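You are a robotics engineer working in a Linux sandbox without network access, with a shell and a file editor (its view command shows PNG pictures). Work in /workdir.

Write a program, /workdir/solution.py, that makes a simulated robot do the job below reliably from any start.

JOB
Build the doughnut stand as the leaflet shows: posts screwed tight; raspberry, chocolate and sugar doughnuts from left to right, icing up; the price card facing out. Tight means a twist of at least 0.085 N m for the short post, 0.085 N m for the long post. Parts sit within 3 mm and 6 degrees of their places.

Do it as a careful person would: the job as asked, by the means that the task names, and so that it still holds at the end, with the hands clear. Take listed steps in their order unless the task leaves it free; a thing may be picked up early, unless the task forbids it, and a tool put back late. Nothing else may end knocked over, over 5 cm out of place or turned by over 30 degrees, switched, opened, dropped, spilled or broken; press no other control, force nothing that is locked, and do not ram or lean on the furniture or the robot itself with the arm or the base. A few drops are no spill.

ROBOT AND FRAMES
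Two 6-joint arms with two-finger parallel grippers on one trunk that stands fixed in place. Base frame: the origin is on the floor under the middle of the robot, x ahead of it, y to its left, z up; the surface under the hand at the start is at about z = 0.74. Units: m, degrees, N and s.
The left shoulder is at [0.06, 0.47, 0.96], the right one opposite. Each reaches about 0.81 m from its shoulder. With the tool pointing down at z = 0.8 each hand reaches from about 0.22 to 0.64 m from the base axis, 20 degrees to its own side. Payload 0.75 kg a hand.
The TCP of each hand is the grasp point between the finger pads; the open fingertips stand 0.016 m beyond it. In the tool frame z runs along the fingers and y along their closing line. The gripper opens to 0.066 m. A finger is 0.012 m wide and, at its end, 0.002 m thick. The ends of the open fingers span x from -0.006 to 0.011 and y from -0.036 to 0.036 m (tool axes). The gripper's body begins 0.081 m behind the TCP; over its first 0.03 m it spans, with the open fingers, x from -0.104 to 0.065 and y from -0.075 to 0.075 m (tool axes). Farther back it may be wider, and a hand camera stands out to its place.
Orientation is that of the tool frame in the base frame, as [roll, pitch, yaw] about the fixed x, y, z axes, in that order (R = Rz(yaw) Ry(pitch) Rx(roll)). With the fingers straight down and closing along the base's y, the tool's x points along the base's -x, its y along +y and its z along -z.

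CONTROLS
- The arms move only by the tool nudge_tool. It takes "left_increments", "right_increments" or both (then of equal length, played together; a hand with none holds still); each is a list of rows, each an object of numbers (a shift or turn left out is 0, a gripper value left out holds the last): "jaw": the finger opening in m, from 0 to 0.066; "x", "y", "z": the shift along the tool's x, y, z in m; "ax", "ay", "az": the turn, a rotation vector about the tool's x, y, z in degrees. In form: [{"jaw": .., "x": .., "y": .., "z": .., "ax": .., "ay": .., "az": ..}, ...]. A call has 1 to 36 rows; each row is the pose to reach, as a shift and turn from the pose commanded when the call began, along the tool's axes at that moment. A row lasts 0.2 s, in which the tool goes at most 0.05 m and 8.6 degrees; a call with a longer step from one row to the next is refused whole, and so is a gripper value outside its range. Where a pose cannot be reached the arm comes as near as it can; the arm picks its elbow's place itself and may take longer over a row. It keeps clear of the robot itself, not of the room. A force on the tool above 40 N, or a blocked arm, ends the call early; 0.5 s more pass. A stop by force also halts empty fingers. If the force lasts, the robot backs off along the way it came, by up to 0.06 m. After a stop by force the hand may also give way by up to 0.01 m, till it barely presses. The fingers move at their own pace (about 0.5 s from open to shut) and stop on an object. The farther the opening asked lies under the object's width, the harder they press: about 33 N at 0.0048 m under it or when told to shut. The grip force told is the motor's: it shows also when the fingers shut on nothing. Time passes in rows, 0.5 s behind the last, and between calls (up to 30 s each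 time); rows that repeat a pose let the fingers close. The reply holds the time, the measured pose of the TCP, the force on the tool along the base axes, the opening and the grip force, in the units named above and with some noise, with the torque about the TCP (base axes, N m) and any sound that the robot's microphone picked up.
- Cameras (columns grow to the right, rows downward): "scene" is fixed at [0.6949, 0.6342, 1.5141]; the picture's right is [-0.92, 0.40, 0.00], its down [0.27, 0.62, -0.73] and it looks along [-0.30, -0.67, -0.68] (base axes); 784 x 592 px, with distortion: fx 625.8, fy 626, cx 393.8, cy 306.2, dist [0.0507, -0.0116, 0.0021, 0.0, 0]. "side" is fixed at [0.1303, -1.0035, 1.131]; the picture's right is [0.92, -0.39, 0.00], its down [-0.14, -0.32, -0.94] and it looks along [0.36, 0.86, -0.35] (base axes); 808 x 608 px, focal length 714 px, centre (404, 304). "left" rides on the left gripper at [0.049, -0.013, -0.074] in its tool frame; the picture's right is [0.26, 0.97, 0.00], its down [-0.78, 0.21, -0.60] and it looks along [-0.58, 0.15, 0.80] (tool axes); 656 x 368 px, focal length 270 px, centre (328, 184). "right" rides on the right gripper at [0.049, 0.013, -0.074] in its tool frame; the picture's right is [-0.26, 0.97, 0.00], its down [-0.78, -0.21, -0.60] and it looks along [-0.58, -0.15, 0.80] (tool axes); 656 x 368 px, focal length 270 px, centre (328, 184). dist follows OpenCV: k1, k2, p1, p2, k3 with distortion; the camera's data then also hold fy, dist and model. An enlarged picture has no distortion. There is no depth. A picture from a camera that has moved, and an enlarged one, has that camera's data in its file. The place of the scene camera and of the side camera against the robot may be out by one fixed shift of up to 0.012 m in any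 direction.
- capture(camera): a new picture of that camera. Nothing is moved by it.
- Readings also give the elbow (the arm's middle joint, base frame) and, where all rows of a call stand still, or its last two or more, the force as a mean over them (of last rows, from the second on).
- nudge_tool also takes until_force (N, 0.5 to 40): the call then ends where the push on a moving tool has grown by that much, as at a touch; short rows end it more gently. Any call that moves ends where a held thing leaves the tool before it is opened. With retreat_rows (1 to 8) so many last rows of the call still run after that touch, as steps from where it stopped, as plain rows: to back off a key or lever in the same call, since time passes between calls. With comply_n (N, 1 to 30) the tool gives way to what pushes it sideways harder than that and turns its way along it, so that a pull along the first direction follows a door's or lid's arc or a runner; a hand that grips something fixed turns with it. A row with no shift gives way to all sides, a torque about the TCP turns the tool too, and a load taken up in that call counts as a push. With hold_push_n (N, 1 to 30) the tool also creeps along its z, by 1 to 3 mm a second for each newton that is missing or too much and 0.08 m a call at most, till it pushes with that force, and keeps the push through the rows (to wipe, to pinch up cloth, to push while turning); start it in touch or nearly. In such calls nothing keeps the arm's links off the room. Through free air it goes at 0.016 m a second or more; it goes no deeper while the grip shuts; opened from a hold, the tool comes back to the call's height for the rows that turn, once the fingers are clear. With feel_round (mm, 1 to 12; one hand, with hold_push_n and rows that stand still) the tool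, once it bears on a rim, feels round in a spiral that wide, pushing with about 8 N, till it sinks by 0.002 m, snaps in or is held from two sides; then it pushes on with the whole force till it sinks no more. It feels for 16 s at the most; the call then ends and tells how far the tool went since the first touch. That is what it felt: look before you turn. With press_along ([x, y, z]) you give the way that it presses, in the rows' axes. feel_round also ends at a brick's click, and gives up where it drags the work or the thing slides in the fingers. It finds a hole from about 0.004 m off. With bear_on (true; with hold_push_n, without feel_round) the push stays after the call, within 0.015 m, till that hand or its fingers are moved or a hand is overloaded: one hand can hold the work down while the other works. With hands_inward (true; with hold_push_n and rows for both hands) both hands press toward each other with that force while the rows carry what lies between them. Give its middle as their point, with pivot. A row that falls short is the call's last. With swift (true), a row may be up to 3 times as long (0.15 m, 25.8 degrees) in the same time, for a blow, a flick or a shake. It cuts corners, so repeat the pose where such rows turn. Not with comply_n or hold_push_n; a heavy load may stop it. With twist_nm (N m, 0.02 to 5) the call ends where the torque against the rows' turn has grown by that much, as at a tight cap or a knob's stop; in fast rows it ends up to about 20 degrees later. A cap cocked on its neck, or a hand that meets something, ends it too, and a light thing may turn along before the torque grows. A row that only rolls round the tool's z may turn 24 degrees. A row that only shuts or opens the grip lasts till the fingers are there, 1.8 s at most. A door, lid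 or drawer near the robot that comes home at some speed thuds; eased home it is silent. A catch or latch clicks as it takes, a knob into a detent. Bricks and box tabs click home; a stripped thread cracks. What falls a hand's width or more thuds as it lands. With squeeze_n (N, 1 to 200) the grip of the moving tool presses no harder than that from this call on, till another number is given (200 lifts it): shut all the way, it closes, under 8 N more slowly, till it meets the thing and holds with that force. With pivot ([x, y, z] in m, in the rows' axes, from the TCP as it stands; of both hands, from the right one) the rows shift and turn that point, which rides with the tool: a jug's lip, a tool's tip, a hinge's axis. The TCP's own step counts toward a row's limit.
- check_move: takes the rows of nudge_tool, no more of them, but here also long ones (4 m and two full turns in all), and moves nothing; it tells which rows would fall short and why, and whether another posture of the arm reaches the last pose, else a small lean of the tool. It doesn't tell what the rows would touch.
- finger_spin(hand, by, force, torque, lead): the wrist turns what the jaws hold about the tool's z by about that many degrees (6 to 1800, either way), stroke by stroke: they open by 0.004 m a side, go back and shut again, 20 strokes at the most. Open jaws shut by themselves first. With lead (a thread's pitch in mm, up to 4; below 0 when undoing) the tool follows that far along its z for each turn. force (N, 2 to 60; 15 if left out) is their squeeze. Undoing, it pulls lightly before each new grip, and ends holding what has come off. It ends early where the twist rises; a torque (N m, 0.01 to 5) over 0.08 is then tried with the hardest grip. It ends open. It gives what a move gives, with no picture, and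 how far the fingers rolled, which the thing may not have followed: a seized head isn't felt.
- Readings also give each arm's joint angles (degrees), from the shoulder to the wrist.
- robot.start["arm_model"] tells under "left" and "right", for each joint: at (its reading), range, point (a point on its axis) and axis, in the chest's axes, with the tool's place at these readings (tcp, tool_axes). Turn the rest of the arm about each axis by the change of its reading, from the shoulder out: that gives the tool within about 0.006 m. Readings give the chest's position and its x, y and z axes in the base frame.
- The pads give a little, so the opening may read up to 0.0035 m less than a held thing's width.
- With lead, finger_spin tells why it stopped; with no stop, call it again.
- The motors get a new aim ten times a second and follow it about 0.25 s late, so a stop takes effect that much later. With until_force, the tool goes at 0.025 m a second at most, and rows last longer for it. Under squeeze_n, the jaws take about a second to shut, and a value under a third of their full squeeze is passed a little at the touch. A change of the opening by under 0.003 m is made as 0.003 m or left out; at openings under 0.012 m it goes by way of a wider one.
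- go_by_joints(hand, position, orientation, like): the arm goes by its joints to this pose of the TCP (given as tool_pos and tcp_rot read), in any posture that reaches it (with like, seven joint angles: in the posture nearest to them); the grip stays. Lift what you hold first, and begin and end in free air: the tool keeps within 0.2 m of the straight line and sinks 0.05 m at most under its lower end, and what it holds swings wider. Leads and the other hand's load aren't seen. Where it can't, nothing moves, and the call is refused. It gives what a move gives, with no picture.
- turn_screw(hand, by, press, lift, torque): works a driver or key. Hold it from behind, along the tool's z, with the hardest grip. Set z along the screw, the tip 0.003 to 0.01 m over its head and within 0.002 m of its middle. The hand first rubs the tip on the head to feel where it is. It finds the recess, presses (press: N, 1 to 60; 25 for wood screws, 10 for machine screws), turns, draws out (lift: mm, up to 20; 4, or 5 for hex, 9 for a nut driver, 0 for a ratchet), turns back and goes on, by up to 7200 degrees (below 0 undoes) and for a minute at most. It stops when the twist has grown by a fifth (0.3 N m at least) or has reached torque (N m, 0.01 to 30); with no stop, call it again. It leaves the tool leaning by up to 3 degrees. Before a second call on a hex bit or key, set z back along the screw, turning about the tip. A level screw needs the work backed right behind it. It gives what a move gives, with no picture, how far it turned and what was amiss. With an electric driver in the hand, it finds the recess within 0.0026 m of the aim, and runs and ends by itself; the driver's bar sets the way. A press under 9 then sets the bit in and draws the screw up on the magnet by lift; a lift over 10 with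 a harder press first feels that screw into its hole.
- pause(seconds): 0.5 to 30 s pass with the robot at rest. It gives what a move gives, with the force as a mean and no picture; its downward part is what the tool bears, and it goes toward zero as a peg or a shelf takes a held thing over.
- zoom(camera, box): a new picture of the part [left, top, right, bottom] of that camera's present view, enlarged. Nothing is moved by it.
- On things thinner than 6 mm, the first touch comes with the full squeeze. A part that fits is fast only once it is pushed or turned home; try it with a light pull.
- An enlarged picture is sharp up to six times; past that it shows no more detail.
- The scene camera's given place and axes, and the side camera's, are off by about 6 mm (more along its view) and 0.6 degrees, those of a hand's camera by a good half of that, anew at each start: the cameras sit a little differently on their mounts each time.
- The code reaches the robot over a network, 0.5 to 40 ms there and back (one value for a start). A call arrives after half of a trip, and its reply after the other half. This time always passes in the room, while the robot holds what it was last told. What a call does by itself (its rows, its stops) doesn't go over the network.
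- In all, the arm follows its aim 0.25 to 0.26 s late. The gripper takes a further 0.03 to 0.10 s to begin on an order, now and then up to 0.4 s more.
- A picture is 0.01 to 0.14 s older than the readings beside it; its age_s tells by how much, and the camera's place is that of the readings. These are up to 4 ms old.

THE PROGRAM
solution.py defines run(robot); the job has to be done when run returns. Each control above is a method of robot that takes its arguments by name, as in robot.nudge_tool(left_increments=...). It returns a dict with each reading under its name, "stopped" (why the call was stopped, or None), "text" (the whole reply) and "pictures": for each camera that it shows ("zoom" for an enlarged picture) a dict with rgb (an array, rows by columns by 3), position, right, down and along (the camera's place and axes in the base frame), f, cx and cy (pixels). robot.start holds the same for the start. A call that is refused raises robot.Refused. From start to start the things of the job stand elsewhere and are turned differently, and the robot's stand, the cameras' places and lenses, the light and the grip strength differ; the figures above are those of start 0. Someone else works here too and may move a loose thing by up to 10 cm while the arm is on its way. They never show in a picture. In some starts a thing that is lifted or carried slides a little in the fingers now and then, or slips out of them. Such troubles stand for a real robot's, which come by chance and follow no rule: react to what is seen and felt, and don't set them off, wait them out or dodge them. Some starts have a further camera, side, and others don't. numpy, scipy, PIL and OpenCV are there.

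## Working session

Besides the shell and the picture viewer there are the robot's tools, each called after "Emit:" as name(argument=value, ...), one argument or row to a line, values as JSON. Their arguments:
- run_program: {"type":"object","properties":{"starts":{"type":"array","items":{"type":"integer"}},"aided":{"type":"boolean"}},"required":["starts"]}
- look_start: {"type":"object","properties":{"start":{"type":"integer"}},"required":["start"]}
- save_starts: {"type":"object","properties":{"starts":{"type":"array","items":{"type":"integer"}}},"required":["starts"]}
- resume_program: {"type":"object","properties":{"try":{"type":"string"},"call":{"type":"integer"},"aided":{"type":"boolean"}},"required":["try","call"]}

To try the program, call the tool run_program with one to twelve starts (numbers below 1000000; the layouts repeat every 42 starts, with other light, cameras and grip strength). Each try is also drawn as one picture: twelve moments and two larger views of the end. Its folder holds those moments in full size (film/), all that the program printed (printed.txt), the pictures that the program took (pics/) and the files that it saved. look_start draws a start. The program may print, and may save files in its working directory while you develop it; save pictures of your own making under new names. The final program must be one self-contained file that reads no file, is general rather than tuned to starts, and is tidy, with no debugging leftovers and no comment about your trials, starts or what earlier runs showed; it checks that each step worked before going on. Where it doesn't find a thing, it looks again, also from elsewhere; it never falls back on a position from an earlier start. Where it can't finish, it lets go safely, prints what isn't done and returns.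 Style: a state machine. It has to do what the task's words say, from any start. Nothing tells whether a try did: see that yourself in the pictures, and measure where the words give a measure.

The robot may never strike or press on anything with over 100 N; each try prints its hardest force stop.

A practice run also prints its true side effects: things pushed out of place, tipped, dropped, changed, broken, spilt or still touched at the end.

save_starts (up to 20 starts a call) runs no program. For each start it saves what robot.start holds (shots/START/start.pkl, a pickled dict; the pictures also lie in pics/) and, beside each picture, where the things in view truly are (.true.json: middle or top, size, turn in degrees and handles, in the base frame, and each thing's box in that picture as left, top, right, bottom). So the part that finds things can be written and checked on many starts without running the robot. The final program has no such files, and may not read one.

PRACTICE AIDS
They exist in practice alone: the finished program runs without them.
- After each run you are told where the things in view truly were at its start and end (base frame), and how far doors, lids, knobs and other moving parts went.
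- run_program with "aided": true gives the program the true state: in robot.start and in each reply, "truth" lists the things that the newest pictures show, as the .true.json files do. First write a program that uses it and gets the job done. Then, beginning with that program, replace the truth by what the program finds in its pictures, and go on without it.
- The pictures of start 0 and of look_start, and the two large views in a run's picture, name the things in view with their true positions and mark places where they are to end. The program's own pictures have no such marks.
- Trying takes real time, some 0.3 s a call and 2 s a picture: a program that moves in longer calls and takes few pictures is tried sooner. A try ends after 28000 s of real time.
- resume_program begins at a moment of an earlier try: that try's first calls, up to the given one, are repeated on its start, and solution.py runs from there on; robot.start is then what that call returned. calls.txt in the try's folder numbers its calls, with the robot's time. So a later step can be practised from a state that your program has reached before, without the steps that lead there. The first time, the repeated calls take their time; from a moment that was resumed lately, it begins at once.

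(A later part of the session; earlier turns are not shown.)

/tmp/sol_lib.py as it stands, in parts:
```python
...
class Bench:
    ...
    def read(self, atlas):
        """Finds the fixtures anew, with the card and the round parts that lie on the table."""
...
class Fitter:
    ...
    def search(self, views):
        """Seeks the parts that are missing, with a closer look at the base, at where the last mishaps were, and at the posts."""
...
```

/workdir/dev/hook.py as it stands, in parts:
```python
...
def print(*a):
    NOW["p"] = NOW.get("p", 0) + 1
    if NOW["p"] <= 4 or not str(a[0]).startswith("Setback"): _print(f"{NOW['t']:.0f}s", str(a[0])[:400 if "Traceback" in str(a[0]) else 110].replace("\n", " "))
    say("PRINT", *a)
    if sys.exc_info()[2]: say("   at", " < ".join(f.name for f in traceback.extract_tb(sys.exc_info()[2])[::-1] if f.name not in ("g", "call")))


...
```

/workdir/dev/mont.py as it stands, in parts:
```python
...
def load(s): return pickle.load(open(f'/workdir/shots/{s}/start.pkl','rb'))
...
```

```bash
cd /workdir/dev && cat common.py | head -80; cat hook.py | head -150; cat judge.py; ls ../runs | tail -80 | tr '\n' ' '
```

```text
import glob,pickle,sys,json,os
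import numpy as np
np.set_printoptions(precision=2,suppress=True,linewidth=200)
def source(parts=None):
    return ''.join(open(f).read() for f in sorted(glob.glob('/workdir/src/*.py')) if parts is None or int(os.path.basename(f)[:2])<=parts)
def lib(g,parts=None):
    src=source(parts);open('/tmp/sol_lib.py','w').write(src);exec(compile(src,'/tmp/sol_lib.py','exec'),g)
class Stub:
    class Refused(Exception):pass
    def __init__(s,n):s.start=pickle.load(open(f'/workdir/shots/{n}/start.pkl','rb'))
TRUTH=pickle.load(open('/workdir/dev/truth.pkl','rb'))

import cv2
class Run:
    """A logged try: views rebuilt offline."""
    def __init__(s,path,g,own_errors=True):
        s.path=path if '/' in path else f'/workdir/runs/{path}' if os.path.isdir(f'/workdir/runs/{path}') else sorted(glob.glob(f'/workdir/runs/{path}*'))[-1]
        s.log=pickle.load(open(s.path+'/log.pkl','rb'));s.n=int(s.path.split('start')[-1]);s.g=g
        s.robot=Stub(s.n if os.path.isdir(f"/workdir/shots/{s.n}") else s.n%42)
        s.entries=[e for e in s.log if e['kind']=='view'];s.notes=[e for e in s.log if e['kind']=='note'];s.calls=[e for e in s.log if e['kind']=='call']
        s.arms={h:g['Arm'](s.robot,h) for h in('left','right')}
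        for h,a in s.arms.items():
            es=[e for e in s.entries if e['hand']==h]
            if es:a.errors=es[-1]['errors'].copy()
    def rgb(s,i):return cv2.imdecode(np.frombuffer(s.entries[i]['png'],np.uint8),1)[...,::-1].copy()
    def view(s,i,then=False):
        e=s.entries[i];a=s.arms[e['hand']] if e['hand'] else None
        if a:
            a.q=e['q'];a.opening=e['opening'];a.table_tint=e['tint']
            if then:a.errors=e['errors'].copy()
        v=s.g['View'](dict(e['meta'],rgb=s.rgb(i)),a);v.index=i;return v
    def tagged(s,tag):return [e['index'] for e in s.entries if e['tag']==tag]
def sheet(ims,out,cols=3,w=520,labels=None):
    res=[]
    for k,im in enumerate(ims):
        im=np.asarray(im)
        if im.ndim==2:im=np.dstack([np.clip(im*255 if im.dtype!=np.uint8 else im,0,255).astype(np.uint8)]*3)
        im=cv2.resize(im[...,::-1].copy(),(w,int(im.shape[0]*w/im.shape[1])),interpolation=cv2.INTER_AREA if im.shape[1]>w else cv2.INTER_CUBIC)
        cv2.putText(im,str(labels[k] if labels else k),(4,14),0,0.5,(0,255,255),1);res.append(im)
    rows=[]
    for i in range(0,len(res),cols):
        r=res[i:i+cols];h=max(x.shape[0] for x in r)
        rows.append(np.hstack([np.pad(x,((0,h-x.shape[0]),(0,0),(0,0))) for x in r]+[np.zeros((h,w,3),np.uint8)]*(cols-len(r))))
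    cv2.imwrite('/workdir/out/'+out,np.vstack(rows))


# ================= dev hook
import pickle, time, traceback, sys
np.set_printoptions(precision=1, suppress=True, linewidth=250)
LOG, TAG, TRACE, NOW = [], [""], [], dict(t=0.0, n=0, truth=None)


class Logged:
    def __init__(self, robot):
        self._r, self.start, self.Refused = robot, robot.start, robot.Refused

    def __getattr__(self, name):
        def call(**kw):
            reply = getattr(self._r, name)(**kw)
            NOW["n"] += 1
            NOW["t"] = reply.get("t", NOW["t"])
            slim = {k: v for k, v in reply.items() if k not in ("pictures", "truth", "text")}
            if reply.get("truth"): NOW["truth"] = reply["truth"]
            if reply.get("sound"): say("SOUND", reply["sound"])
            if reply.get("stopped") and "torque grew" not in reply["stopped"]: say("STOP", reply["stopped"][:110])
            LOG.append(dict(kind="call", n=NOW["n"], name=name, kw=kw, reply=slim, truth=reply.get("truth")))
            return reply
        return call


def nviews(): return sum(e["kind"] == "view" for e in LOG)
def say(*a): TRACE.append(f"{NOW['t']:.0f}s c{NOW['n']} v{nviews() - 1} " + " ".join(str(x) for x in a))
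def mm(T): return to_twist(T) * [1e3, 1e3, 1e3, 1, 1, 1]
def note(**kw): LOG.append(dict(kind="note", view=nviews() - 1, **kw))
_view_init = View.__init__


def _logged_view(self, picture, arm=None):
    tint = arm.table_tint if arm else None
    _view_init(self, picture, arm)
    self.index = nviews()
    LOG.append(dict(kind="view", index=self.index, meta={k: v for k, v in picture.items() if k != "rgb"}, tag=TAG[0], tint=tint,
                    png=cv2.imencode(".png", self.rgb[..., ::-1])[1].tobytes(),
                    hand=arm and arm.hand, q=arm and arm.q.copy(), opening=arm and arm.opening, errors=arm and arm.errors.copy()))


View.__init__ = _logged_view


def wrap_call(owner, name, before=None, after=None, tag=False):
    if owner is not None and not hasattr(owner, name): return
    f = globals()[name] if owner is None else getattr(owner, name)
    def g(*a, **k):
        old = TAG[0]
        if tag: TAG[0] = name
        try:
            if before: before(*a, **k)
            r = f(*a, **k)
            if after: after(r, *a, **k)
            return r
        finally: TAG[0] = old
    if owner is None: globals()[name] = g
    else: setattr(owner, name, g)


def _fit(r, t, views, guess, spread, reaches=True, **k):
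    if TAG[0] != "study": say("   fit", t.kind, "held" if k.get("frame") else "", mm(inverse(guess) @ r[0]), "s%.2f" % r[1])
    note(what="fit", thing=t.kind, views=[v.index for v in views], guess=guess, found=r[0], support=r[1], held=bool(k.get("frame")), tag=TAG[0], spread=spread, reaches=reaches)
def _veins(r, view, guess, *a, **k):
    if TAG[0] != "calibrate": say("   veins", r[1], mm(inverse(guess) @ r[0])[[0, 1, 2, 5]]); note(what="veins", guess=guess, found=r[0], n=r[1])
def _bench(r, b, atlas):
    say("bench", {k: len(b.loose(k)) for k in KINDS}, "base", b.stand.pose[:2, 3] * 1e3, round(heading(b.stand.pose[:3, 0])))
    note(what="bench", views=[v.index for v in atlas.views], **state_of(b))
def state_of(b):
    d = {k: v for k, v in vars(b).items() if k not in ("stand", "things")}
    return pickle.loads(pickle.dumps(dict(d, pose=b.stand.pose, veins=b.stand.veins, things=[(t.kind, t.pose) for t in b.things])))
wrap_call(Thing, "fit", after=_fit)
def _held(r, t, view, held):
    say("   held", t.kind, (r[0][:3, 3] - held[:3, 3]) * 1e3, mm(r[0] @ inverse(held))[3:], "s%.2f" % r[1])
    note(what="fit", thing=t.kind, views=[view.index], guess=held, found=r[0], support=r[1], held=True, tag=TAG[0])
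wrap_call(Thing, "fit_held", after=_held)
wrap_call(None, "fit_veins", after=_veins)
wrap_call(None, "fit_slab", after=lambda r, view, guess, *a: TAG[0] != "calibrate" and say("   outlines s%.2f" % r[1], mm(inverse(guess) @ r[0])[[0, 1, 2, 5]]))
wrap_call(Bench, "read", after=_bench)
wrap_call(Stand, "calibrate_on", after=lambda r, s, *a, **k: say("calibrated", len(s.sightings), s.sightings[-1][0].errors / ERROR_SPREAD))
wrap_call(Fitter, "pick", tag=True, before=lambda f, a, t, r: say("pick", a.hand, t.kind, t.place * 1e3, "tilt %.0f az %.0f" % (lean(r[:, 2]), heading(-r[:, 0]))),
          after=lambda r, f, a, t, rot: say("   picked", r, a.opening, a.reply[a.hand + "_grip_force"]))
wrap_call(Fitter, "press", after=lambda r, f, e, s, d, p, *a, **k: say("   press %.1f of %.1f" % (r * 1e3, d * 1e3), (apply(f.arm.tool, p) - apply(e, p))[:2] * 1e3))
wrap_call(Fitter, "play", after=lambda r, *a: say("   play %.1f" % (r * 1e3)))
wrap_call(Arm, "roll", after=lambda r, a, d, pace=20, **k: d > 0 and d != 75 and say("   roll %.0f" % d, r, k, a.tool[:3, 3] * 1e3, a.reply[a.hand + "_grip_force"]))
wrap_call(Fitter, "drag", tag=True, before=lambda f, a, g, s: say("drag", a.hand, s * 1e3, "tilt %.0f" % lean(g[:3, 2])), after=lambda r, f, *a: say("   base", f.stand.pose[:2, 3] * 1e3, round(heading(f.stand.pose[:3, 0]))))
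wrap_call(Fitter, "set_down", tag=True, before=lambda f, s: say("set_down", s[:3, 3] * 1e3))
for _n in ("fit_disc", "stand_post", "tighten", "thread_ring", "insert_card", "survey", "calibrate", "find_base", "ferry", "right_post", "turn_over", "inspect"):
    wrap_call(Fitter, _n, tag=True, before=lambda f, *a, _n=_n, **k: say(_n, *[x for x in a if isinstance(x, int)]))
wrap_call(Job, "inspect", tag=True)
_print = print
def print(*a):
    NOW["p"] = NOW.get("p", 0) + 1
    if NOW["p"] <= 4 or not str(a[0]).startswith("Setback"): _print(f"{NOW['t']:.0f}s", str(a[0])[:400 if "Traceback" in str(a[0]) else 110].replace("\n", " "))
    say("PRINT", *a)
    if sys.exc_info()[2]: say("   at", " < ".join(f.name for f in traceback.extract_tb(sys.exc_info()[2])[::-1] if f.name not in ("g", "call")))


def dev_main(body):
    def run(robot):
        try:
            body(Logged(robot))
        except Exception:
            print(traceback.format_exc(limit=-3))
        _print("calls", NOW["n"], "t", NOW["t"], "views", nviews(), "cpu", round(time.process_time()), "MB", __import__("resource").getrusage(0).ru_maxrss // 1024)
        pickle.dump(LOG, open("log.pkl", "wb")); open("trace.txt", "w").write("\n".join(TRACE) + "\n")
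    return run


def snapshot(job):
    f = job.fitter
    d = state_of(job.bench); d["veins"] = None
    d["extra"] = [{k: v for k, v in vars(t).items() if k not in ("rate", "shape")} for t in job.bench.things]
    return dict(bench=d, arms=[{k: pickle.loads(pickle.dumps(getattr(a, k))) for k in ("errors", "lag_trim", "jaw", "table_tint", "command", "load")} for a in f.arms],
                arm=f.arms.index(f.arm), thing=f.thing and (f.thing.kind, f.thing.pose), held=f.held, call=NOW["n"] + NOW.get("base", 0))


def restore(robot, snap):
    robot.start = dict(robot.start, pictures={h: robot.capture(camera=h)["pictures"][h] for h in ("left", "right")})
    job = Job(robot); f, b = job.fitter, job.bench
    d = dict(snap["bench"])
    b.stand.pose, b.stand.veins = d.pop("pose"), {h: v.astype(np.float32) for h, v in d.pop("veins").items()}
    b.things = [Thing(k, p) for k, p in d.pop("things")]
    for t, e in zip(b.things, d.pop("extra", [])): vars(t).update(e)
    d.pop('racked', 0); d.pop('card_in_holder', 0)
    vars(b).update(d)
    for a, s in zip(f.arms, snap["arms"]): vars(a).update(s); b.stand.tips[a] = None
    f.arm, f.thing, f.held = f.arms[snap["arm"]], snap["thing"] and Thing(*snap["thing"]), snap["held"]
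    NOW["base"] = snap["call"]; job.surveys = 1
    note(what="bench", views=[], **state_of(b))
    return job


wrap_call(Job, "next_step", after=lambda r, j: (note(what="snap", state=r.name, **snapshot(j)), say("== call", NOW["n"] + NOW.get("base", 0), r.name)))


def full(robot):
    if "SNAP" in globals():
        job = restore(robot, SNAP); survey = job.states[State.SURVEY]
        def once():
            job.states[State.SURVEY] = survey
            return job.next_step()
        job.states[State.SURVEY] = once
    else:
        job = Job(robot)
    try: job.work()
    finally: note(what="end", **state_of(job.bench))


import pickle,sys,glob,re,numpy as np
for path in sorted(sum((glob.glob(f'/workdir/runs/{a}*') for a in sys.argv[1:]),[])):
    try:L=pickle.load(open(path+'/log.pkl','rb'))
    except Exception:print(path,'no log');continue
    T=open(path+'/trace.txt').read()
    truths=[e['truth'] for e in L if e['kind']=='call' and e['truth']]
    k=len(truths);calls=[e for e in L if e['kind']=='call']
    last=[e['truth'] for e in calls[-60:] if e['truth']][::-1]
    def find(name,p,tol=0.012):
        for t in last:
            c=[x for x in t if name in x['name'] and np.linalg.norm(np.array(x['centre'])-p)<tol]
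            if c:return c[0]
    base=next((x for t in last for x in t if 'base' in x['name']),None);out=[]
    if base:
        a=np.radians(base['yaw']);R=np.array([[np.cos(a),-np.sin(a)],[np.sin(a),np.cos(a)]])
        for x,fl,n in((-.085,'rasp',3),(0,'choc',4),(.085,'sugar',3)):
            p=np.array(base['centre'][:2])+R@(x,.022);d=find('disc',np.r_[p,.772]);po=find('post',np.r_[p,.819 if n==3 else .830])
            refs=[p]+[o['centre'][:2] for o in(d,po) if o];p=np.mean(refs,0)
            rs=[find(fl,np.r_[p,.787+.021*i],0.009) for i in range(n)]
            out.append(fl+' '+' '.join('--' if r is None else '%.1f%s'%(1e3*np.linalg.norm(r['centre'][:2]-p),'(t%d)'%r['tilt'] if r.get('tilt',0)>3 else '') for r in rs)+(' post %.0f'%(po['centre'][2]*1e3) if po else ''))
        p=np.array(base['centre'][:2])+R@(0,-.048);c=find('card',np.r_[p,.791])
        out.append('card '+('--' if c is None else '%.1f z%.0f yaw %.0f t%s'%(1e3*np.linalg.norm(c['centre'][:2]-p),c['centre'][2]*1e3,(c['yaw']-base['yaw']+180)%360-180,c.get('tilt'))))
    tw=[e for e in L if e['kind']=='note' and e['what']=='end']
    print(path.split('/')[-1],'OK ' if 'stand is built' in T else 'BAD','sb',T.count('PRINT Setback'),'|',' | '.join(out),'| tw',tw and tw[0]['twists'],'t',calls[-1]['reply'].get('t'))
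028_start5 029_start0 029_start3 029_start5 029_start6 029_start7 029_start8 030_start3 031_start8 032_start8 033_start0 033_start10 033_start11 033_start14 033_start15 033_start6 033_start7 033_start9 034_start14 034_start17 034_start20 034_start22 035_start14 035_start16 035_start17 035_start24 035_start25 035_start26 036_start14 036_start17 036_start24 036_start25 036_start27 036_start29 037_start1 037_start12 037_start13 037_start18 037_start19 037_start2 037_start23 037_start27 038_start13 038_start14 038_start20 038_start27 038_start28 038_start30 038_start31 038_start5 039_start13 039_start14 039_start20 039_start27 039_start28 039_start30 039_start31 039_start5 040_start3 040_start9 041_start42 041_start45 041_start46 041_start48 041_start49 041_start50 041_start51 041_start52 041_start53 041_start57 041_start63 041_start72 045_start102 045_start42 045_start50 045_start56 045_start60 045_start64 045_start70 045_start90 
```

```bash
cd /workdir && grep "stack\|retaken" runs/045_start64/trace.txt | cut -c1-220 | head -40; cat src/30_arm.py
```

```text
916s c619 v88    stack 0 1 raspberry [ 0.2 -0.4] true [ 0.8 -1.3]
994s c663 v97    stack 0 2 raspberry [ 1.2 -0.8] true [ 1.8 -1.3]
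1005s c669 v98    retaken True left tilt 0 0.0483
1014s c678 v99    stack 0 2 raspberry [ 0.3 -1.1] true [ 0.8 -1.3]
1086s c721 v108    stack 0 3 raspberry [ 0.9 -0.5] true [ 0.8 -1.3]
1131s c748 v113    stack 1 1 chocolate [0.4 0. ] true [-0.9 -0.3]
1173s c774 v119    stack 1 2 chocolate [-0.6 -1.1] true [-0.9 -0.3]
1210s c796 v124    stack 1 3 chocolate [-0.9 -0.1] true [-1.9 -0.3]
1247s c821 v129    stack 1 4 chocolate [0.8 2. ] true [0.1 1.7]
1259s c826 v130    retaken True right tilt 20 0.0479
1271s c835 v131    stack 1 4 chocolate [1.4 0.4] true [ 1.1 -0.3]
1308s c857 v136    stack 2 1 sugar [-0.7  0.2] true [-1.1  0.3]
1344s c882 v141    stack 2 2 sugar [-0.1 -0.5] true [-0.1 -1.7]
1379s c907 v146    stack 2 3 sugar [0.5 1.5] true [0.9 0.3]
1392s c915 v147    retaken True right tilt 0 0.0502
1399s c920 v148    stack 2 3 sugar [-2.2 -3. ] true [-2.1 -3.7]
1409s c925 v149    retaken True right tilt 0 0.0486
1421s c936 v150    stack 2 3 sugar [0.9 2.7] true [0.9 2.3]
1431s c941 v151    retaken True right tilt 0 0.0494
1438s c946 v152    stack 2 3 sugar [-0.1  1.2] true [-0.1  0.3]
1534s c1029 v168    stack 0 3 raspberry [ 0.9 -0.4] true [ 0.8 -1.3]
1540s c1031 v169    stack 1 4 chocolate [ 0.9 -0.4] true [ 1.1 -0.3]
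1549s c1034 v170    stack 2 3 sugar [-0.1  0.4] true [-0.1  0.3]
# ---------------------------------------------------------------- the arms
SHOULDERS = {"left": np.array([0.06, 0.47, 0.96]), "right": np.array([0.06, -0.47, 0.96])}
UPPER_ARM = np.array([0.06, 0.0, 0.30])
FOREARM, HAND_LENGTH = 0.30, 0.1998
JOINT_LOW = np.array([-110.0, -60.0, 22.0, -100.0, 6.0, -168.0])
JOINT_HIGH = np.array([110.0, 69.5, 165.0, 100.0, 121.0, 168.0])
COMPLIANCE = np.array([0.75, 0.15, 0.15, 0.5, 0.4, 0.0])    # how far each joint gives, in degrees a newton metre
MOST_LEAD = 0.06                                            # an arm that trails its command by more counts as blocked
WIDE_OPEN = 0.066
HAND_FOCAL, HAND_PICTURE = 270.0, np.array([656, 368])
FINGERTIP = np.array([0.0035, 0.0, 0.016])
# Cross sections of a finger: z, lowest x, highest x, inner and outer y beyond the half opening.
FINGER = np.array([[0.016, -0.002, 0.009, 0.0, 0.002], [-0.025, -0.017, 0.018, 0.0035, 0.020],
                   [-0.045, -0.028, 0.028, 0.005, 0.026], [-0.068, -0.021, 0.020, 0.007, 0.026]])
HAND_BODY = np.vstack([block((-0.020, -0.075, -0.097), (0.020, 0.075, -0.078), 0.014),
                       block((0.038, -0.025, -0.097), (0.065, 0.025, -0.082), 0.014),
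                       block((0.043, -0.025, -0.082), (0.056, 0.025, -0.073), 0.014),
                       block((-0.116, -0.025, -0.135), (-0.060, 0.025, -0.095), 0.018),
                       block((-0.040, -0.030, -0.200), (0.040, 0.030, -0.100), 0.030)])


def finger_section(row, side, opening):
    z, x0, x1, y0, y1 = row
    return [[x, side * (opening / 2 + y), z] for x in (x0, (x0 + x1) / 2, x1) for y in (y0, y1)]


def hand_points(opening):
    """Points all over the hand, in the tool frame."""
    rows = [[np.interp(-z, -FINGER[:, 0], column) for column in FINGER.T]
            for z in np.linspace(FINGER[0, 0], FINGER[-1, 0], 13)]
    return np.vstack([HAND_BODY] + [finger_section(row, side, opening) for row in rows for side in (-1, 1)])


class Arm:
    """One arm, with a model of its joint errors and of its joints' friction.

    Poses are true poses in the base frame; joints are in the terms of the readings.
    """

    def __init__(self, robot, hand):
        self.robot, self.hand = robot, hand
        self.side = 1.0 if hand == "right" else -1.0
        self.shoulder = SHOULDERS[hand]
        self.errors = np.zeros(15)          # joint offsets, gravity flex, camera mount
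        self.lag_trim = np.zeros((6, 2))    # learnt part of the lag, by joint and direction
        self.command = None                 # joints last commanded; None when not known
        self.load = None                    # points of the held thing, in the tool frame
        self.table_tint = None
        self.take_reading(robot.start)
        self.jaw = self.opening
        self.nominal_mount = inverse(self.forward(self.q)) @ picture_pose(robot.start["pictures"][hand])

    # ---- model
    def chain(self, q):
        turned = rot_z(self.side * q[0])
        upper = turned @ rot_y(q[1])
        fore = upper @ rot_y(q[2])
        rolled = fore @ rot_z(self.side * q[3])
        tool = rolled @ rot_y(q[4]) @ rot_z(self.side * q[5])
        elbow = self.shoulder + upper @ UPPER_ARM
        wrist = elbow + fore[:, 2] * FOREARM
        points = np.array([self.shoulder, self.shoulder, elbow, wrist, wrist, wrist])
        axes = np.array([self.side * UP, turned[:, 1], turned[:, 1], self.side * fore[:, 2], rolled[:, 1],
                         self.side * tool[:, 2]])
        return pose(wrist + tool[:, 2] * HAND_LENGTH, tool), points, axes

    def forward(self, q):
        return self.chain(q)[0]

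    def backward(self, tool):
        wrist = tool[:3, 3] - tool[:3, 2] * HAND_LENGTH - self.shoulder
        span, upper = np.linalg.norm(wrist), np.linalg.norm(UPPER_ARM)
        if not 0.1 < span < upper + FOREARM:
            return None
        at_shoulder = np.degrees(np.arccos((upper ** 2 + span ** 2 - FOREARM ** 2) / (2 * upper * span)))
        at_wrist = np.degrees(np.arccos((FOREARM ** 2 + span ** 2 - upper ** 2) / (2 * FOREARM * span)))
        slope = heading((wrist[2], np.hypot(wrist[0], wrist[1])))
        lift = slope - at_shoulder - heading(UPPER_ARM[[2, 0]])
        rest = (rot_z(heading(wrist)) @ rot_y(slope + at_wrist)).T @ tool[:3, :3]
        return np.array([self.side * heading(wrist), lift, slope + at_wrist - lift, self.side * heading(rest[:, 2]),
                         np.degrees(np.arccos(np.clip(rest[2, 2], -1, 1))),
                         self.side * heading((-rest[2, 0], rest[2, 1]))])

    @staticmethod
    def weight_torques(q):
        """Rough torques of the arm's own weight about the shoulder, the elbow and the wrist (N m)."""
        upper = np.linalg.norm(UPPER_ARM) * np.sin(np.radians(q[1] + heading(UPPER_ARM[[2, 0]])))
        fore = FOREARM * np.sin(np.radians(q[1] + q[2]))
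        hand = 0.08 * np.sin(np.radians(q[1] + q[2] + q[4] * np.sign(np.cos(np.radians(q[3])))))
        return 7.85 * np.array([2.5 * upper + 1.5 * fore + hand, 1.5 * fore + hand, hand])

    def joint_errors(self, q, errors):
        total = errors[:6].copy()
        total[[1, 2, 4]] += errors[6:9] * self.weight_torques(q)
        return total

    def tool_at(self, q, errors=None):
        return self.forward(q + self.joint_errors(q, self.errors if errors is None else errors))

    def mount(self, errors=None):
        return self.nominal_mount @ from_twist((self.errors if errors is None else errors)[9:])

    def joints_for(self, tool):
        """The readings at which the tool truly has this pose, or None if it is out of reach."""
        q = self.backward(tool)
        if q is None:
            return None
        q = q - self.joint_errors(q - self.joint_errors(q, self.errors), self.errors)
        return q if np.all(q > JOINT_LOW) and np.all(q < JOINT_HIGH) else None

    @property
    def tool(self):
        return self.tool_at(self.q)

    def bearing(self, place):
        return heading(np.asarray(place)[:2] - self.shoulder[:2])

    def take_reading(self, reply):
        """Fuses the rounded joint angles with the finer readings of the tool and the elbow."""
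        q = np.delete(np.array(reply[self.hand + "_joint angles"], float), 2)
        turn = Rotation.from_euler("xyz", reply[self.hand + "_tcp_rot"], degrees=True).as_matrix()
        tool, points, axes = self.chain(q)
        at_tool = np.radians(np.cross(axes, tool[:3, 3] - points).T)
        at_elbow = np.radians(np.cross(axes, points[2] - points).T) * (np.arange(6) < 2)
        metre = 700.0
        slopes = np.vstack([np.eye(6), axes.T, metre * at_tool, metre * at_elbow])
        misses = np.r_[np.zeros(6), to_twist(pose(rotation=turn @ tool[:3, :3].T))[3:],
                       metre * (reply[self.hand + "_tool_pos"] - tool[:3, 3]),
                       metre * (reply[self.hand + "_elbow"] - points[2])]
        self.q = q + np.linalg.lstsq(slopes, misses, rcond=None)[0]
        self.opening = reply[self.hand + "_opening"]
        self.reply = reply

    # ---- motion
    def lag(self, q, way):
        """How far each joint ends from its command when it moves the given way (-1, 0 or 1)."""
        shoulder, elbow, wrist = self.weight_torques(q)
        sag = np.array([0.0, 0.165 * shoulder, 0.15 * elbow, 0.0, 0.1 + 0.3 * wrist, 0.0])
        friction = np.array([0.30, 0.108 * abs(shoulder), 0.42, 0.18, 0.22, 0.40])
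        trim = np.where(way == 0, self.lag_trim.mean(1), self.lag_trim[np.arange(6), (way > 0).astype(int)])
        return sag - way * friction + trim

    def sync(self):
        """Makes the commanded pose known again, without moving."""
        command = self.q - self.lag(self.q, np.zeros(6))
        command[2] = max(command[2], JOINT_LOW[2] - 6.0)
        tool = self.forward(command)
        self.take_reading(self.robot.go_by_joints(
            hand=self.hand, position=tool[:3, 3].tolist(), like=np.insert(command, 2, 0.0).tolist(),
            orientation=Rotation.from_matrix(tool[:3, :3]).as_euler("xyz", degrees=True).tolist()))
        self.command = command

    def nudge(self, twists, **options):
        rows = [dict(zip(("x", "y", "z", "ax", "ay", "az"), map(float, twist)), jaw=min(float(self.jaw), WIDE_OPEN))
                for twist in twists]
        self.command = None
        self.take_reading(self.robot.nudge_tool(**{self.hand + "_increments": rows}, **options))
        if "out of reach" in self.reply["text"]:
            raise Setback(f"the {self.hand} arm fell short of a pose")

    def send(self, commands, **options):
        """Plays joint commands, a row each, with rows put in between where a step is too long."""
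        if self.command is None:
            self.sync()
        rows = [self.command]
        for command in commands:
            step = to_twist(inverse(self.forward(rows[-1])) @ self.forward(command))
            parts = int(max(np.linalg.norm(step[:3]) / 0.045, np.linalg.norm(step[3:]) / 8.0)) + 1
            rows += list(np.linspace(rows[-1], command, parts + 1)[1:])
        for first in range(1, len(rows), 36):
            origin = inverse(self.forward(self.command))
            batch = rows[first:first + 36]
            self.nudge([to_twist(origin @ self.forward(row)) for row in batch], **options)
            if self.reply["stopped"]:
                raise Setback(f"the {self.hand} arm was stopped: {self.reply['stopped']}")
            self.command = batch[-1]

    def follow(self, path, learn=True, rest=0):
        """Leads the joints along a path, commanding each ahead by its friction."""
        if self.command is None:
            self.sync()
        way, anchor, commands = np.zeros(6), self.q.copy(), []
        for q in path:
            moving = np.abs(q - anchor) > (0.04, 0.07, 0.08, 0.1, 0.1, 0.3)
            way = np.where(moving, np.sign(q - anchor), way)
            anchor = np.where(moving, q, anchor)
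            commands.append(q - self.lag(q, way))
        self.send(commands + commands[-1:] * rest)
        miss = self.q - path[-1]
        if learn and np.abs(miss).max() < 2.0:
            for joint in np.flatnonzero(way):
                self.lag_trim[joint, int(way[joint] > 0)] += 0.4 * miss[joint]
            self.lag_trim = np.clip(self.lag_trim, -0.7, 0.7)

    def line_path(self, start, goal, speed):
        """Joints along a straight line of the tool, a row apart; None if a part is out of reach."""
        twist = to_twist(inverse(start) @ goal)
        rows = int(max(np.linalg.norm(twist[:3]) / (0.2 * speed), np.linalg.norm(twist[3:]) / 5.0)) + 1
        path = [self.joints_for(start @ from_twist(twist * (row + 1) / rows)) for row in range(rows)]
        return None if any(q is None for q in path) else path

    def line(self, goal, speed=0.05, **options):
        path = self.line_path(self.tool, goal, speed)
        if path is None:
            raise Setback(f"a pose is out of the {self.hand} arm's reach")
        self.follow(path, **options)

    def glide(self, corners, speed=0.2):
        """Runs through joint corners with a soft start and a soft stop."""
        corners = np.array([self.q] + list(corners))
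        tools = [self.forward(q) for q in corners]
        steps = [to_twist(inverse(a) @ b) for a, b in zip(tools, tools[1:])]
        rows = np.cumsum([0.0] + [max(np.linalg.norm(step[:3]) / (0.2 * speed), np.linalg.norm(step[3:]) / 7.5,
                                      np.abs(turn).max() / 7.5, 1e-3)
                                  for step, turn in zip(steps, np.diff(corners, axis=0))])
        count = int(np.ceil(rows[-1])) + 3
        paces = np.minimum(1.0, np.minimum(np.arange(1, count + 1), np.arange(count, 0, -1)) / 3.0)
        stations = np.cumsum(paces) / paces.sum() * rows[-1]
        self.follow([np.array([np.interp(s, rows, column) for column in corners.T]) for s in stations], rest=1)

    def settle(self, goal, point=FINGERTIP, level=0.0007, height=0.001, tries=8):
        """Corrects the pose until a point of the tool is within the tolerances of its place."""
        for _ in range(tries):
            miss = apply(self.tool, point) - apply(goal, point)
            if np.hypot(miss[0], miss[1]) <= level and abs(miss[2]) <= height:
                return True
            self.line(goal)
        return False

    def grip(self, opening, squeeze=200, rows=3):
        """Sets the fingers while the arm stands still."""
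        self.jaw = opening
        if self.command is None:
            self.nudge(np.zeros((rows, 6)), squeeze_n=squeeze)
        else:
            self.send([self.q - self.lag(self.q, np.zeros(6))] * rows, squeeze_n=squeeze)

    def roll(self, degrees, pace=20.0, **options):
        """Turns the tool about its own axis; tells whether the turn ran to its end."""
        if self.command is None:
            self.sync()
        angles, command = np.linspace(0, degrees, int(abs(degrees) / pace) + 2)[1:], self.command
        self.nudge([(0, 0, 0, 0, 0, angle) for angle in angles], **options)
        self.command = None if self.reply["stopped"] else command + np.eye(6)[5] * self.side * degrees
        return not self.reply["stopped"]

    def haul(self, shift):
        """Pulls a heavy load along a level line, bearing a part of its weight, for as far as the arm's strength goes."""
        start, length = self.tool, np.linalg.norm(shift)
        force, progress = 4.0 * shift / length + 6.0 * UP, []
        while len(progress) < 8 or progress[-1] > progress[-8] + 0.003:
            progress.append((self.tool[:3, 3] - start[:3, 3]) @ shift / length)
            behind, aim = (shifted(start, shift * min(1.0, (progress[-1] + ahead) / length) + 0.002 * UP) for ahead in (0.0, 0.01))
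            origin, q = self.joints_for(behind), self.joints_for(aim)
            if progress[-1] > length - 0.004 or self.opening < 0.001 or origin is None or q is None:
                return
            _, points, axes = self.chain(q)
            free = q - self.lag(q, np.sign(q - origin) * (np.abs(q - origin) > 0.1))
            give = COMPLIANCE[:, None] * np.cross(axes, aim[:3, 3] - points)
            while flat_distance(self.forward(free + give @ force)[:3, 3], self.forward(self.q)[:3, 3]) > MOST_LEAD:
                force[:2] *= 0.95
            self.send(np.linspace(self.command, free + give @ force, 3)[1:])
            force += (200.0, 200.0, 1500.0) * (aim[:3, 3] - self.tool[:3, 3])
            force[2] = np.clip(force[2], -3.0, 20.0)

    # ---- the hand's camera
    def look(self):
        return View(self.robot.capture(camera=self.hand)["pictures"][self.hand], self)
```

```bash
cd /workdir/dev && cat > t90.py <<'EOF'
import pickle,glob,re,sys,numpy as np
np.set_printoptions(precision=1,suppress=True,linewidth=200)
first,again,errs=[],[],[];nret=0
for path in sorted(glob.glob('/workdir/runs/0[34]*')):
    try:T=open(path+'/trace.txt').read().split('\n')
    except Exception:continue
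    if int(path.split('/')[-1][:3])<36:continue
    prev=None
    for l in T:
        m=re.search(r'stack (\d) (\d) (\w+) \[([^\]]*)\] true \[([^\]]*)\]',l)
        if m:
            a=np.array(m[4].split(),float);b=np.array(m[5].split(),float)
            if np.linalg.norm(b)<7:
                errs.append(a-b)
                if prev=='ring':first.append((np.linalg.norm(a),np.linalg.norm(b)))
                if prev=='retaken':again.append((np.linalg.norm(a),np.linalg.norm(b)))
            prev=None
        elif 'retaken' in l:prev='retaken';nret+=1
        elif 'thread_ring' in l:prev='ring'
    try:L=pickle.load(open(path+'/log.pkl','rb'))
    except Exception:continue
    calls=[e for e in L if e['kind']=='call' and e['truth']]
    for c0,c1 in zip(calls,calls[1:]):
        posts=[x for x in c0['truth'] if 'post' in x['name'] and 'rack' not in x['name'] and x['centre'][2]>0.815]
        for p in posts:
            rs=[sorted([x for x in c['truth'] if 'doughnut' in x['name'] and np.linalg.norm(np.subtract(x['centre'],p['centre'])[:2])<0.008 and 0.78<x['centre'][2]<0.86 and 'stand' not in x['name']],key=lambda x:x['centre'][2]) for c in(c0,c1)]
            if len(rs[0])!=len(rs[1]):continue
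            for k,(a,b) in enumerate(zip(rs[0][:-1],rs[1][:-1])):
                d=np.subtract(b['centre'],a['centre'])*1e3
                if np.linalg.norm(d[:2])>1.5 and abs(a['centre'][2]-b['centre'][2])<0.005:
                    rows=next(iter(v for k_,v in c1['kw'].items() if 'increments' in k_),[{}])
                    print(path.split('/')[-1],c1['n'],a['name'],k,'of',len(rs[0]),d,'yaw',b['yaw']-a['yaw'],'rows',len(rows),'jaw',rows[-1].get('jaw'),'off',np.linalg.norm(np.subtract(b['centre'],p['centre'])[:2]*1e3).round(1))
errs=np.array(errs);first=np.array(first);again=np.array(again)
print('readings',len(errs),'rms',errs.std(0),'p95',np.percentile(np.linalg.norm(errs,axis=1),[50,95,99,100]),'retakes',nret)
for n,a in(('first',first),('again',again)):
    print(n,len(a),'read',np.percentile(a[:,0],[25,50,75,90,95,100]),'true',np.percentile(a[:,1],[25,50,75,90,95,100]))
    for lo,hi in((0,1),(1,1.4),(1.4,1.7),(1.7,2),(2,2.3),(2.3,2.6),(2.6,3),(3,9)):
        s=a[(a[:,0]>=lo)&(a[:,0]<hi)]
        if len(s):print('  ',lo,hi,len(s),'true mean %.1f max %.1f'%(s[:,1].mean(),s[:,1].max()))
EOF
python3 t90.py
```

```text
037_start19 897 mini raspberry doughnut 0 of 3 [-2.  3.  0.] yaw 0.0 rows 27 jaw 0.066 off 3.6
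037_start19 897 mini raspberry doughnut 1 of 3 [-2.  2.  0.] yaw 0.0 rows 27 jaw 0.066 off 2.2
readings 486 rms [0.6 0.8] p95 [0.9 1.6 2.  2.8] retakes 116
first 295 read [0.7 1.  1.6 2.2 2.4 3.7] true [0.8 1.3 1.8 2.4 2.9 4. ]
   0 1 142 true mean 1.0 max 2.3
   1 1.4 53 true mean 1.3 max 2.5
   1.4 1.7 33 true mean 1.5 max 3.8
   1.7 2 25 true mean 1.7 max 3.2
   2 2.3 19 true mean 2.2 max 4.0
   2.3 2.6 10 true mean 2.4 max 3.3
   2.6 3 9 true mean 2.2 max 3.1
   3 9 4 true mean 3.2 max 3.9
again 116 read [0.7 1.  1.5 2.  2.6 3.7] true [0.6 1.1 1.7 2.3 2.8 4.3]
   0 1 54 true mean 0.9 max 1.9
   1 1.4 29 true mean 1.1 max 2.9
   1.4 1.7 13 true mean 1.2 max 3.2
   1.7 2 9 true mean 1.8 max 3.2
   2 2.3 3 true mean 2.1 max 2.8
   2.3 2.6 2 true mean 1.7 max 2.1
   2.6 3 2 true mean 2.3 max 2.5
   3 9 4 true mean 3.1 max 4.3
```

```bash
cd /workdir/dev && cat > t91.py <<'EOF'
import pickle,glob,re,sys,numpy as np
np.set_printoptions(precision=1,suppress=True,linewidth=200)
for path in sorted(glob.glob('/workdir/runs/0[34]*')):
    if int(path.split('/')[-1][:3])<33:continue
    try:L=pickle.load(open(path+'/log.pkl','rb'))
    except Exception:continue
    calls=[e for e in L if e['kind']=='call' and e['truth']]
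    base=None;last={}
    for c in calls:
        base=next((x for x in c['truth'] if 'base' in x['name']),base)
        if base is None:continue
        a=np.radians(base['yaw']);R=np.array([[np.cos(a),-np.sin(a)],[np.sin(a),np.cos(a)]])
        for s,x in enumerate((-.085,0,.085)):
            p=np.array(base['centre'][:2])+R@(x,.022)
            rs={}
            for t in c['truth']:
                k=(t['centre'][2]-.787)/.021
                if 'mini' in t['name'] and np.linalg.norm(t['centre'][:2]-p)<0.008 and abs(k-round(k))<0.35 and 0<=round(k)<4:rs[round(k)]=t
            for k,t in rs.items():
                if (s,k) in last and max(rs)>k:
                    d=np.subtract(t['centre'],last[s,k]['centre'])*1e3
                    if np.linalg.norm(d[:2])>1.5:
                        rows=next(iter(v for k_,v in c['kw'].items() if 'increments' in k_),[{}])
                        print(path.split('/')[-1],c['n'],t['name'],k,'top',max(rs),d,'yaw',t['yaw']-last[s,k]['yaw'],'rows',len(rows),'jaw',rows[-1].get('jaw'),'off',np.linalg.norm((t['centre'][:2]-p)*1e3).round(1))
                last[s,k]=t
EOF
python3 t91.py; python3 judge.py 036 037 038 039 040 041 045 | cut -c1-200
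```

```text
037_start19 897 mini raspberry doughnut 0 top 2 [-2.  3.  0.] yaw 0.0 rows 27 jaw 0.066 off 0.6
037_start19 897 mini raspberry doughnut 1 top 2 [-2.  2.  0.] yaw 0.0 rows 27 jaw 0.066 off 1.2
039_start14 1301 mini raspberry doughnut 1 top 2 [-2.  0.  0.] yaw 0.0 rows 1 jaw None off 1.0
039_start14 1305 mini raspberry doughnut 0 top 2 [3. 6. 0.] yaw 0.0 rows 23 jaw 0.0586 off 1.0
039_start14 1305 mini raspberry doughnut 1 top 2 [3. 6. 0.] yaw 1.0 rows 23 jaw 0.0586 off 0.6
039_start27 1149 mini raspberry doughnut 1 top 2 [-12.   8.   0.] yaw 1.0 rows 7 jaw 0.025500000000000002 off 2.0
039_start27 1149 mini raspberry doughnut 0 top 2 [-11.   9.   0.] yaw 0.0 rows 7 jaw 0.025500000000000002 off 2.0
039_start27 1150 mini raspberry doughnut 1 top 2 [ 44. 196.   0.] yaw -24.0 rows 24 jaw 0.025500000000000002 off 1.3
039_start27 1150 mini raspberry doughnut 0 top 2 [ 44. 195.   0.] yaw 336.0 rows 24 jaw 0.025500000000000002 off 1.7
045_start64 925 mini sugar doughnut 1 top 2 [-2. -1.  0.] yaw 13.0 rows 9 jaw 0.0 off 3.2
045_start64 925 mini sugar doughnut 0 top 2 [-2. -2.  0.] yaw 11.0 rows 9 jaw 0.0 off 3.5
036_start14 BAD sb 9 | rasp -- -- -- post 819 | choc -- -- -- -- | sugar -- -- -- | card -- | tw [0.085, 0.085, 0.0] t 1295.7
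036_start17 BAD sb 1 | rasp 1.4 0.8 1.0 post 819 | choc 2.3 1.0 1.0 1.0 | sugar 0.6 0.6 1.6 | card 0.3 z791 yaw 0 t0 | tw [0.085, 0.085, 0.085] t 1519.0
036_start24 BAD sb 6 | rasp 0.2 0.2 1.2 post 819 | choc 1.0 1.2 0.6 1.9 | sugar 0.6 1.2 0.6 | card 1.0 z791 yaw 0 t0 | tw [0.085, 0.085, 0.085] t 1509.6
036_start25 BAD sb 0 | rasp 0.9 1.6 0.9 | choc 1.1 0.1 0.1 2.1 | sugar 0.9 1.9 1.3 post 819 | card 0.9 z791 yaw 0 t0 | tw [0.085, 0.085, 0.085] t 1412.3
036_start27 BAD sb 9 | rasp -- -- -- | choc -- -- -- -- | sugar -- -- -- | card -- | tw [0.0, 0.0, 0.0] t 895.2
036_start29 BAD sb 1 | rasp 0.6 0.6 0.4 | choc 1.1 1.9 1.2 0.6 | sugar 1.0 1.3 1.2 post 819 | card 0.3 z791 yaw 0 t0 | tw [0.085, 0.085, 0.07] t 1907.7
037_start1 BAD sb 1 | rasp 1.6 0.3 1.3 post 819 | choc 1.9 0.9 0.9 2.3 | sugar 0.8 1.1 1.3 | card 0.3 z791 yaw 0 t0 | tw [0.085, 0.085, 0.085] t 1715.3
037_start12 BAD sb 0 | rasp 1.1 1.1 1.6 post 819 | choc 0.8 2.0 0.6 0.6 | sugar 0.8 0.7 0.6 | card 0.7 z791 yaw 0 t0 | tw [0.085, 0.085, 0.085] t 1543.1
037_start13 BAD sb 9 | rasp -- -- -- | choc -- -- -- -- | sugar -- -- -- | card -- | tw [0.085, 0.07, 0.0] t 1294.3
037_start18 BAD sb 0 | rasp 0.2 0.8 0.2 | choc 1.3 2.2 1.1 2.2 | sugar 1.0 1.5 0.2 post 819 | card 0.4 z791 yaw 0 t0 | tw [0.085, 0.085, 0.085] t 1606.9
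037_start19 BAD sb 8 | rasp 0.2 1.3 0.2 post 819 | choc 1.2 1.1 0.2 0.2 | sugar 0.3 0.3 1.0 | card 0.7 z791 yaw -1 t0 | tw [0.085, 0.085, 0.085] t 2325.3
037_start2 BAD sb 0 | rasp 2.3 1.1 2.3 post 819 | choc 0.6 1.7 1.5 1.7 | sugar 0.8 0.6 1.7 | card 0.3 z791 yaw 0 t0 | tw [0.085, 0.085, 0.085] t 1796.9
037_start23 BAD sb 1 | rasp 1.1 1.1 0.5 | choc 1.4 1.0 1.4 1.0 | sugar 0.0 2.0 1.4 post 819 | card 1.0 z791 yaw 0 t0 | tw [0.085, 0.085, 0.085] t 1857.2
037_start27 BAD sb 9 | rasp 2.3 0.7 1.6 post 819 | choc 0.1 1.5 0.9 2.0 | sugar 0.4 1.1 -- | card -- | tw [0.085, 0.085, 0.085] t 2247.6
038_start13 BAD sb 23 | rasp -- -- -- | choc -- -- -- -- | sugar -- -- -- | card -- | tw [0.0, 0.0, 0.0] t 2157.6
038_start14 BAD sb 23 | rasp -- -- -- | choc -- -- -- -- | sugar -- -- -- | card -- | tw [0.0, 0.0, 0.0] t 2210.1
038_start20 BAD sb 23 | rasp -- -- -- | choc -- -- -- -- | sugar -- -- -- | card -- | tw [0.0, 0.0, 0.0] t 2731.6
/workdir/runs/038_start27 no log
038_start28 BAD sb 23 | rasp -- -- -- | choc -- -- -- -- | sugar -- -- -- | card -- | tw [0.0, 0.0, 0.0] t 2239.9
038_start30 BAD sb 23 | rasp -- -- -- | choc -- -- -- -- | sugar -- -- -- | card -- | tw [0.085, 0.085, 0.0] t 3548.4
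038_start31 BAD sb 23 | rasp -- -- -- | choc -- -- -- -- | sugar -- -- -- | card -- | tw [0.085, 0.085, 0.0] t 3298.4
038_start5 BAD sb 23 | rasp -- -- -- | choc -- -- -- -- | sugar -- -- -- | card -- | tw [0.0, 0.0, 0.0] t 2172.1
039_start13 OK  sb 4 | rasp 2.3 1.3 0.7 | choc 1.2 0.2 0.2 1.4 | sugar 0.6 1.6 0.4 post 819 | card 0.8 z791 yaw 0 t0 | tw [0.085, 0.085, 0.085] t 1945.5
039_start14 OK  sb 8 | rasp 0.9(t180) 0.3 0.9 | choc 0.8 0.8 0.8 0.8 | sugar 1.9 0.4 2.1 post 819 | card 1.0 z791 yaw 0 t0 | tw [0.085, 0.085, 0.085] t 2618.9
039_start20 BAD sb 11 | rasp 1.2 1.2 1.2 post 819 | choc 2.1 1.1 1.1 2.1 | sugar 1.7 1.4 0.5 | card 1.4 z791 yaw 0 t0 | tw [0.085, 0.085, 0.085] t 2973.9
039_start27 BAD sb 11 | rasp 1.6 1.2 3.3 post 819 | choc 2.7 1.1 2.5 -- | sugar -- -- -- | card -- | tw [0.085, 0.085, 0.085] t 2526.6
039_start28 OK  sb 4 | rasp 1.0 1.3 0.3 post 819 | choc 1.2 1.8 1.3 0.7 | sugar 0.6 0.6 1.0 | card 0.6 z791 yaw 0 t0 | tw [0.085, 0.085, 0.085] t 2074.0
039_start30 BAD sb 11 | rasp 1.3 0.9 0.6 post 819 | choc 1.3 0.8 1.5 0.4 | sugar 2.2 0.3 0.3 | card -- | tw [0.085, 0.085, 0.085] t 2188.5
039_start31 OK  sb 5 | rasp 0.9 1.4 0.2 post 819 | choc 1.1 0.5 0.5 0.5 | sugar 1.3 0.4 0.4 | card 1.0 z791 yaw 0 t0 | tw [0.085, 0.085, 0.085] t 2230.4
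039_start5 OK  sb 4 | rasp 0.7 1.2 2.2 post 819 | choc 0.5 1.0 1.9 1.2 | sugar 1.4 0.9 0.8 | card 1.1 z791 yaw 0 t1 | tw [0.085, 0.085, 0.085] t 2182.1
040_start3 BAD sb 1 | rasp -- -- -- | choc -- -- -- -- | sugar -- -- -- | card -- | tw [] t None
040_start9 BAD sb 0 | rasp -- -- -- | choc -- -- -- -- | sugar -- -- -- | card -- | tw [] t None
041_start42 BAD sb 11 | rasp -- -- -- | choc -- -- -- -- | sugar -- -- -- | card -- | tw [0.0, 0.0, 0.0] t 1446.1
/workdir/runs/041_start45 no log
/workdir/runs/041_start46 no log
/workdir/runs/041_start48 no log
/workdir/runs/041_start49 no log
041_start50 BAD sb 11 | rasp -- -- -- | choc -- -- -- -- | sugar -- -- -- | card -- | tw [0.0, 0.0, 0.0] t 1016.8
041_start51 OK  sb 0 | rasp 1.2 1.2 1.0 post 819 | choc 1.4 0.1 1.4 0.1 | sugar 0.8 1.5 1.8 | card 0.3 z791 yaw 0 t0 | tw [0.085, 0.085, 0.085] t 1770.9
041_start52 OK  sb 1 | rasp 0.8 1.8 0.4 post 819 | choc 1.7 1.1 1.0 1.2 | sugar 1.5 0.1 0.9 | card 0.6 z791 yaw 1 t0 | tw [0.085, 0.085, 0.085] t 1829.6
/workdir/runs/041_start53 no log
/workdir/runs/041_start57 no log
041_start63 OK  sb 1 | rasp 1.2 0.3 0.8 | choc 1.9 0.8 1.7 1.0 | sugar 0.5 1.0 0.5 post 819 | card 0.9 z791 yaw 0 t0 | tw [0.085, 0.085, 0.085] t 2006.7
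/workdir/runs/041_start72 no log
045_start102 OK  sb 0 | rasp 0.2 1.2 1.1 | choc 0.5 2.1 1.1 1.2 | sugar 1.2 0.9 1.2 post 819 | card 0.8 z791 yaw 0 t0 | tw [0.085, 0.085, 0.085] t 1622.4
045_start42 BAD sb 11 | rasp 0.7 1.4 0.5 post 819 | choc 2.4 2.9 1.9 3.2 | sugar -- -- -- | card -- | tw [0.085, 0.085, 0.085] t 2948.1
045_start50 OK  sb 1 | rasp 1.0 1.3 0.6 post 819 | choc 1.4 0.9 1.8 1.8 | sugar 1.4 1.5 1.4 | card 0.2 z791 yaw 0 t0 | tw [0.085, 0.085, 0.085] t 2150.9
045_start56 OK  sb 5 | rasp 1.7 1.4 0.7 | choc 1.3 0.7 0.3 0.9 | sugar 0.9 0.9 1.1 post 819 | card 1.1 z791 yaw 0 t0 | tw [0.085, 0.085, 0.085] t 2696.7
045_start60 OK  sb 4 | rasp 0.9 1.7 1.7 | choc 1.1 1.7 1.3 1.7 | sugar 1.2 1.2 0.6 post 819 | card 0.7 z791 yaw 1 t0 | tw [0.085, 0.085, 0.085] t 2166.3
045_start64 OK  sb 0 | rasp 1.6 1.6 1.6 post 819 | choc 1.0 1.0 1.9 1.1 | sugar 3.5 3.4 0.4 | card 0.4 z791 yaw 0 t0 | tw [0.085, 0.085, 0.085] t 1554.9
045_start70 OK  sb 0 | rasp 1.5 0.1 1.0 post 819 | choc 0.2 1.3 0.2 1.1 | sugar 1.0 1.7 1.1 | card 0.7 z791 yaw 0 t0 | tw [0.085, 0.085, 0.085] t 1761.7
045_start90 OK  sb 0 | rasp 1.1 0.3 0.8 post 819 | choc 0.7 0.7 2.1 2.0 | sugar 1.5 0.9 2.3 | card 0.9 z791 yaw 1 t0 | tw [0.085, 0.085, 0.085] t 1660.9
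```

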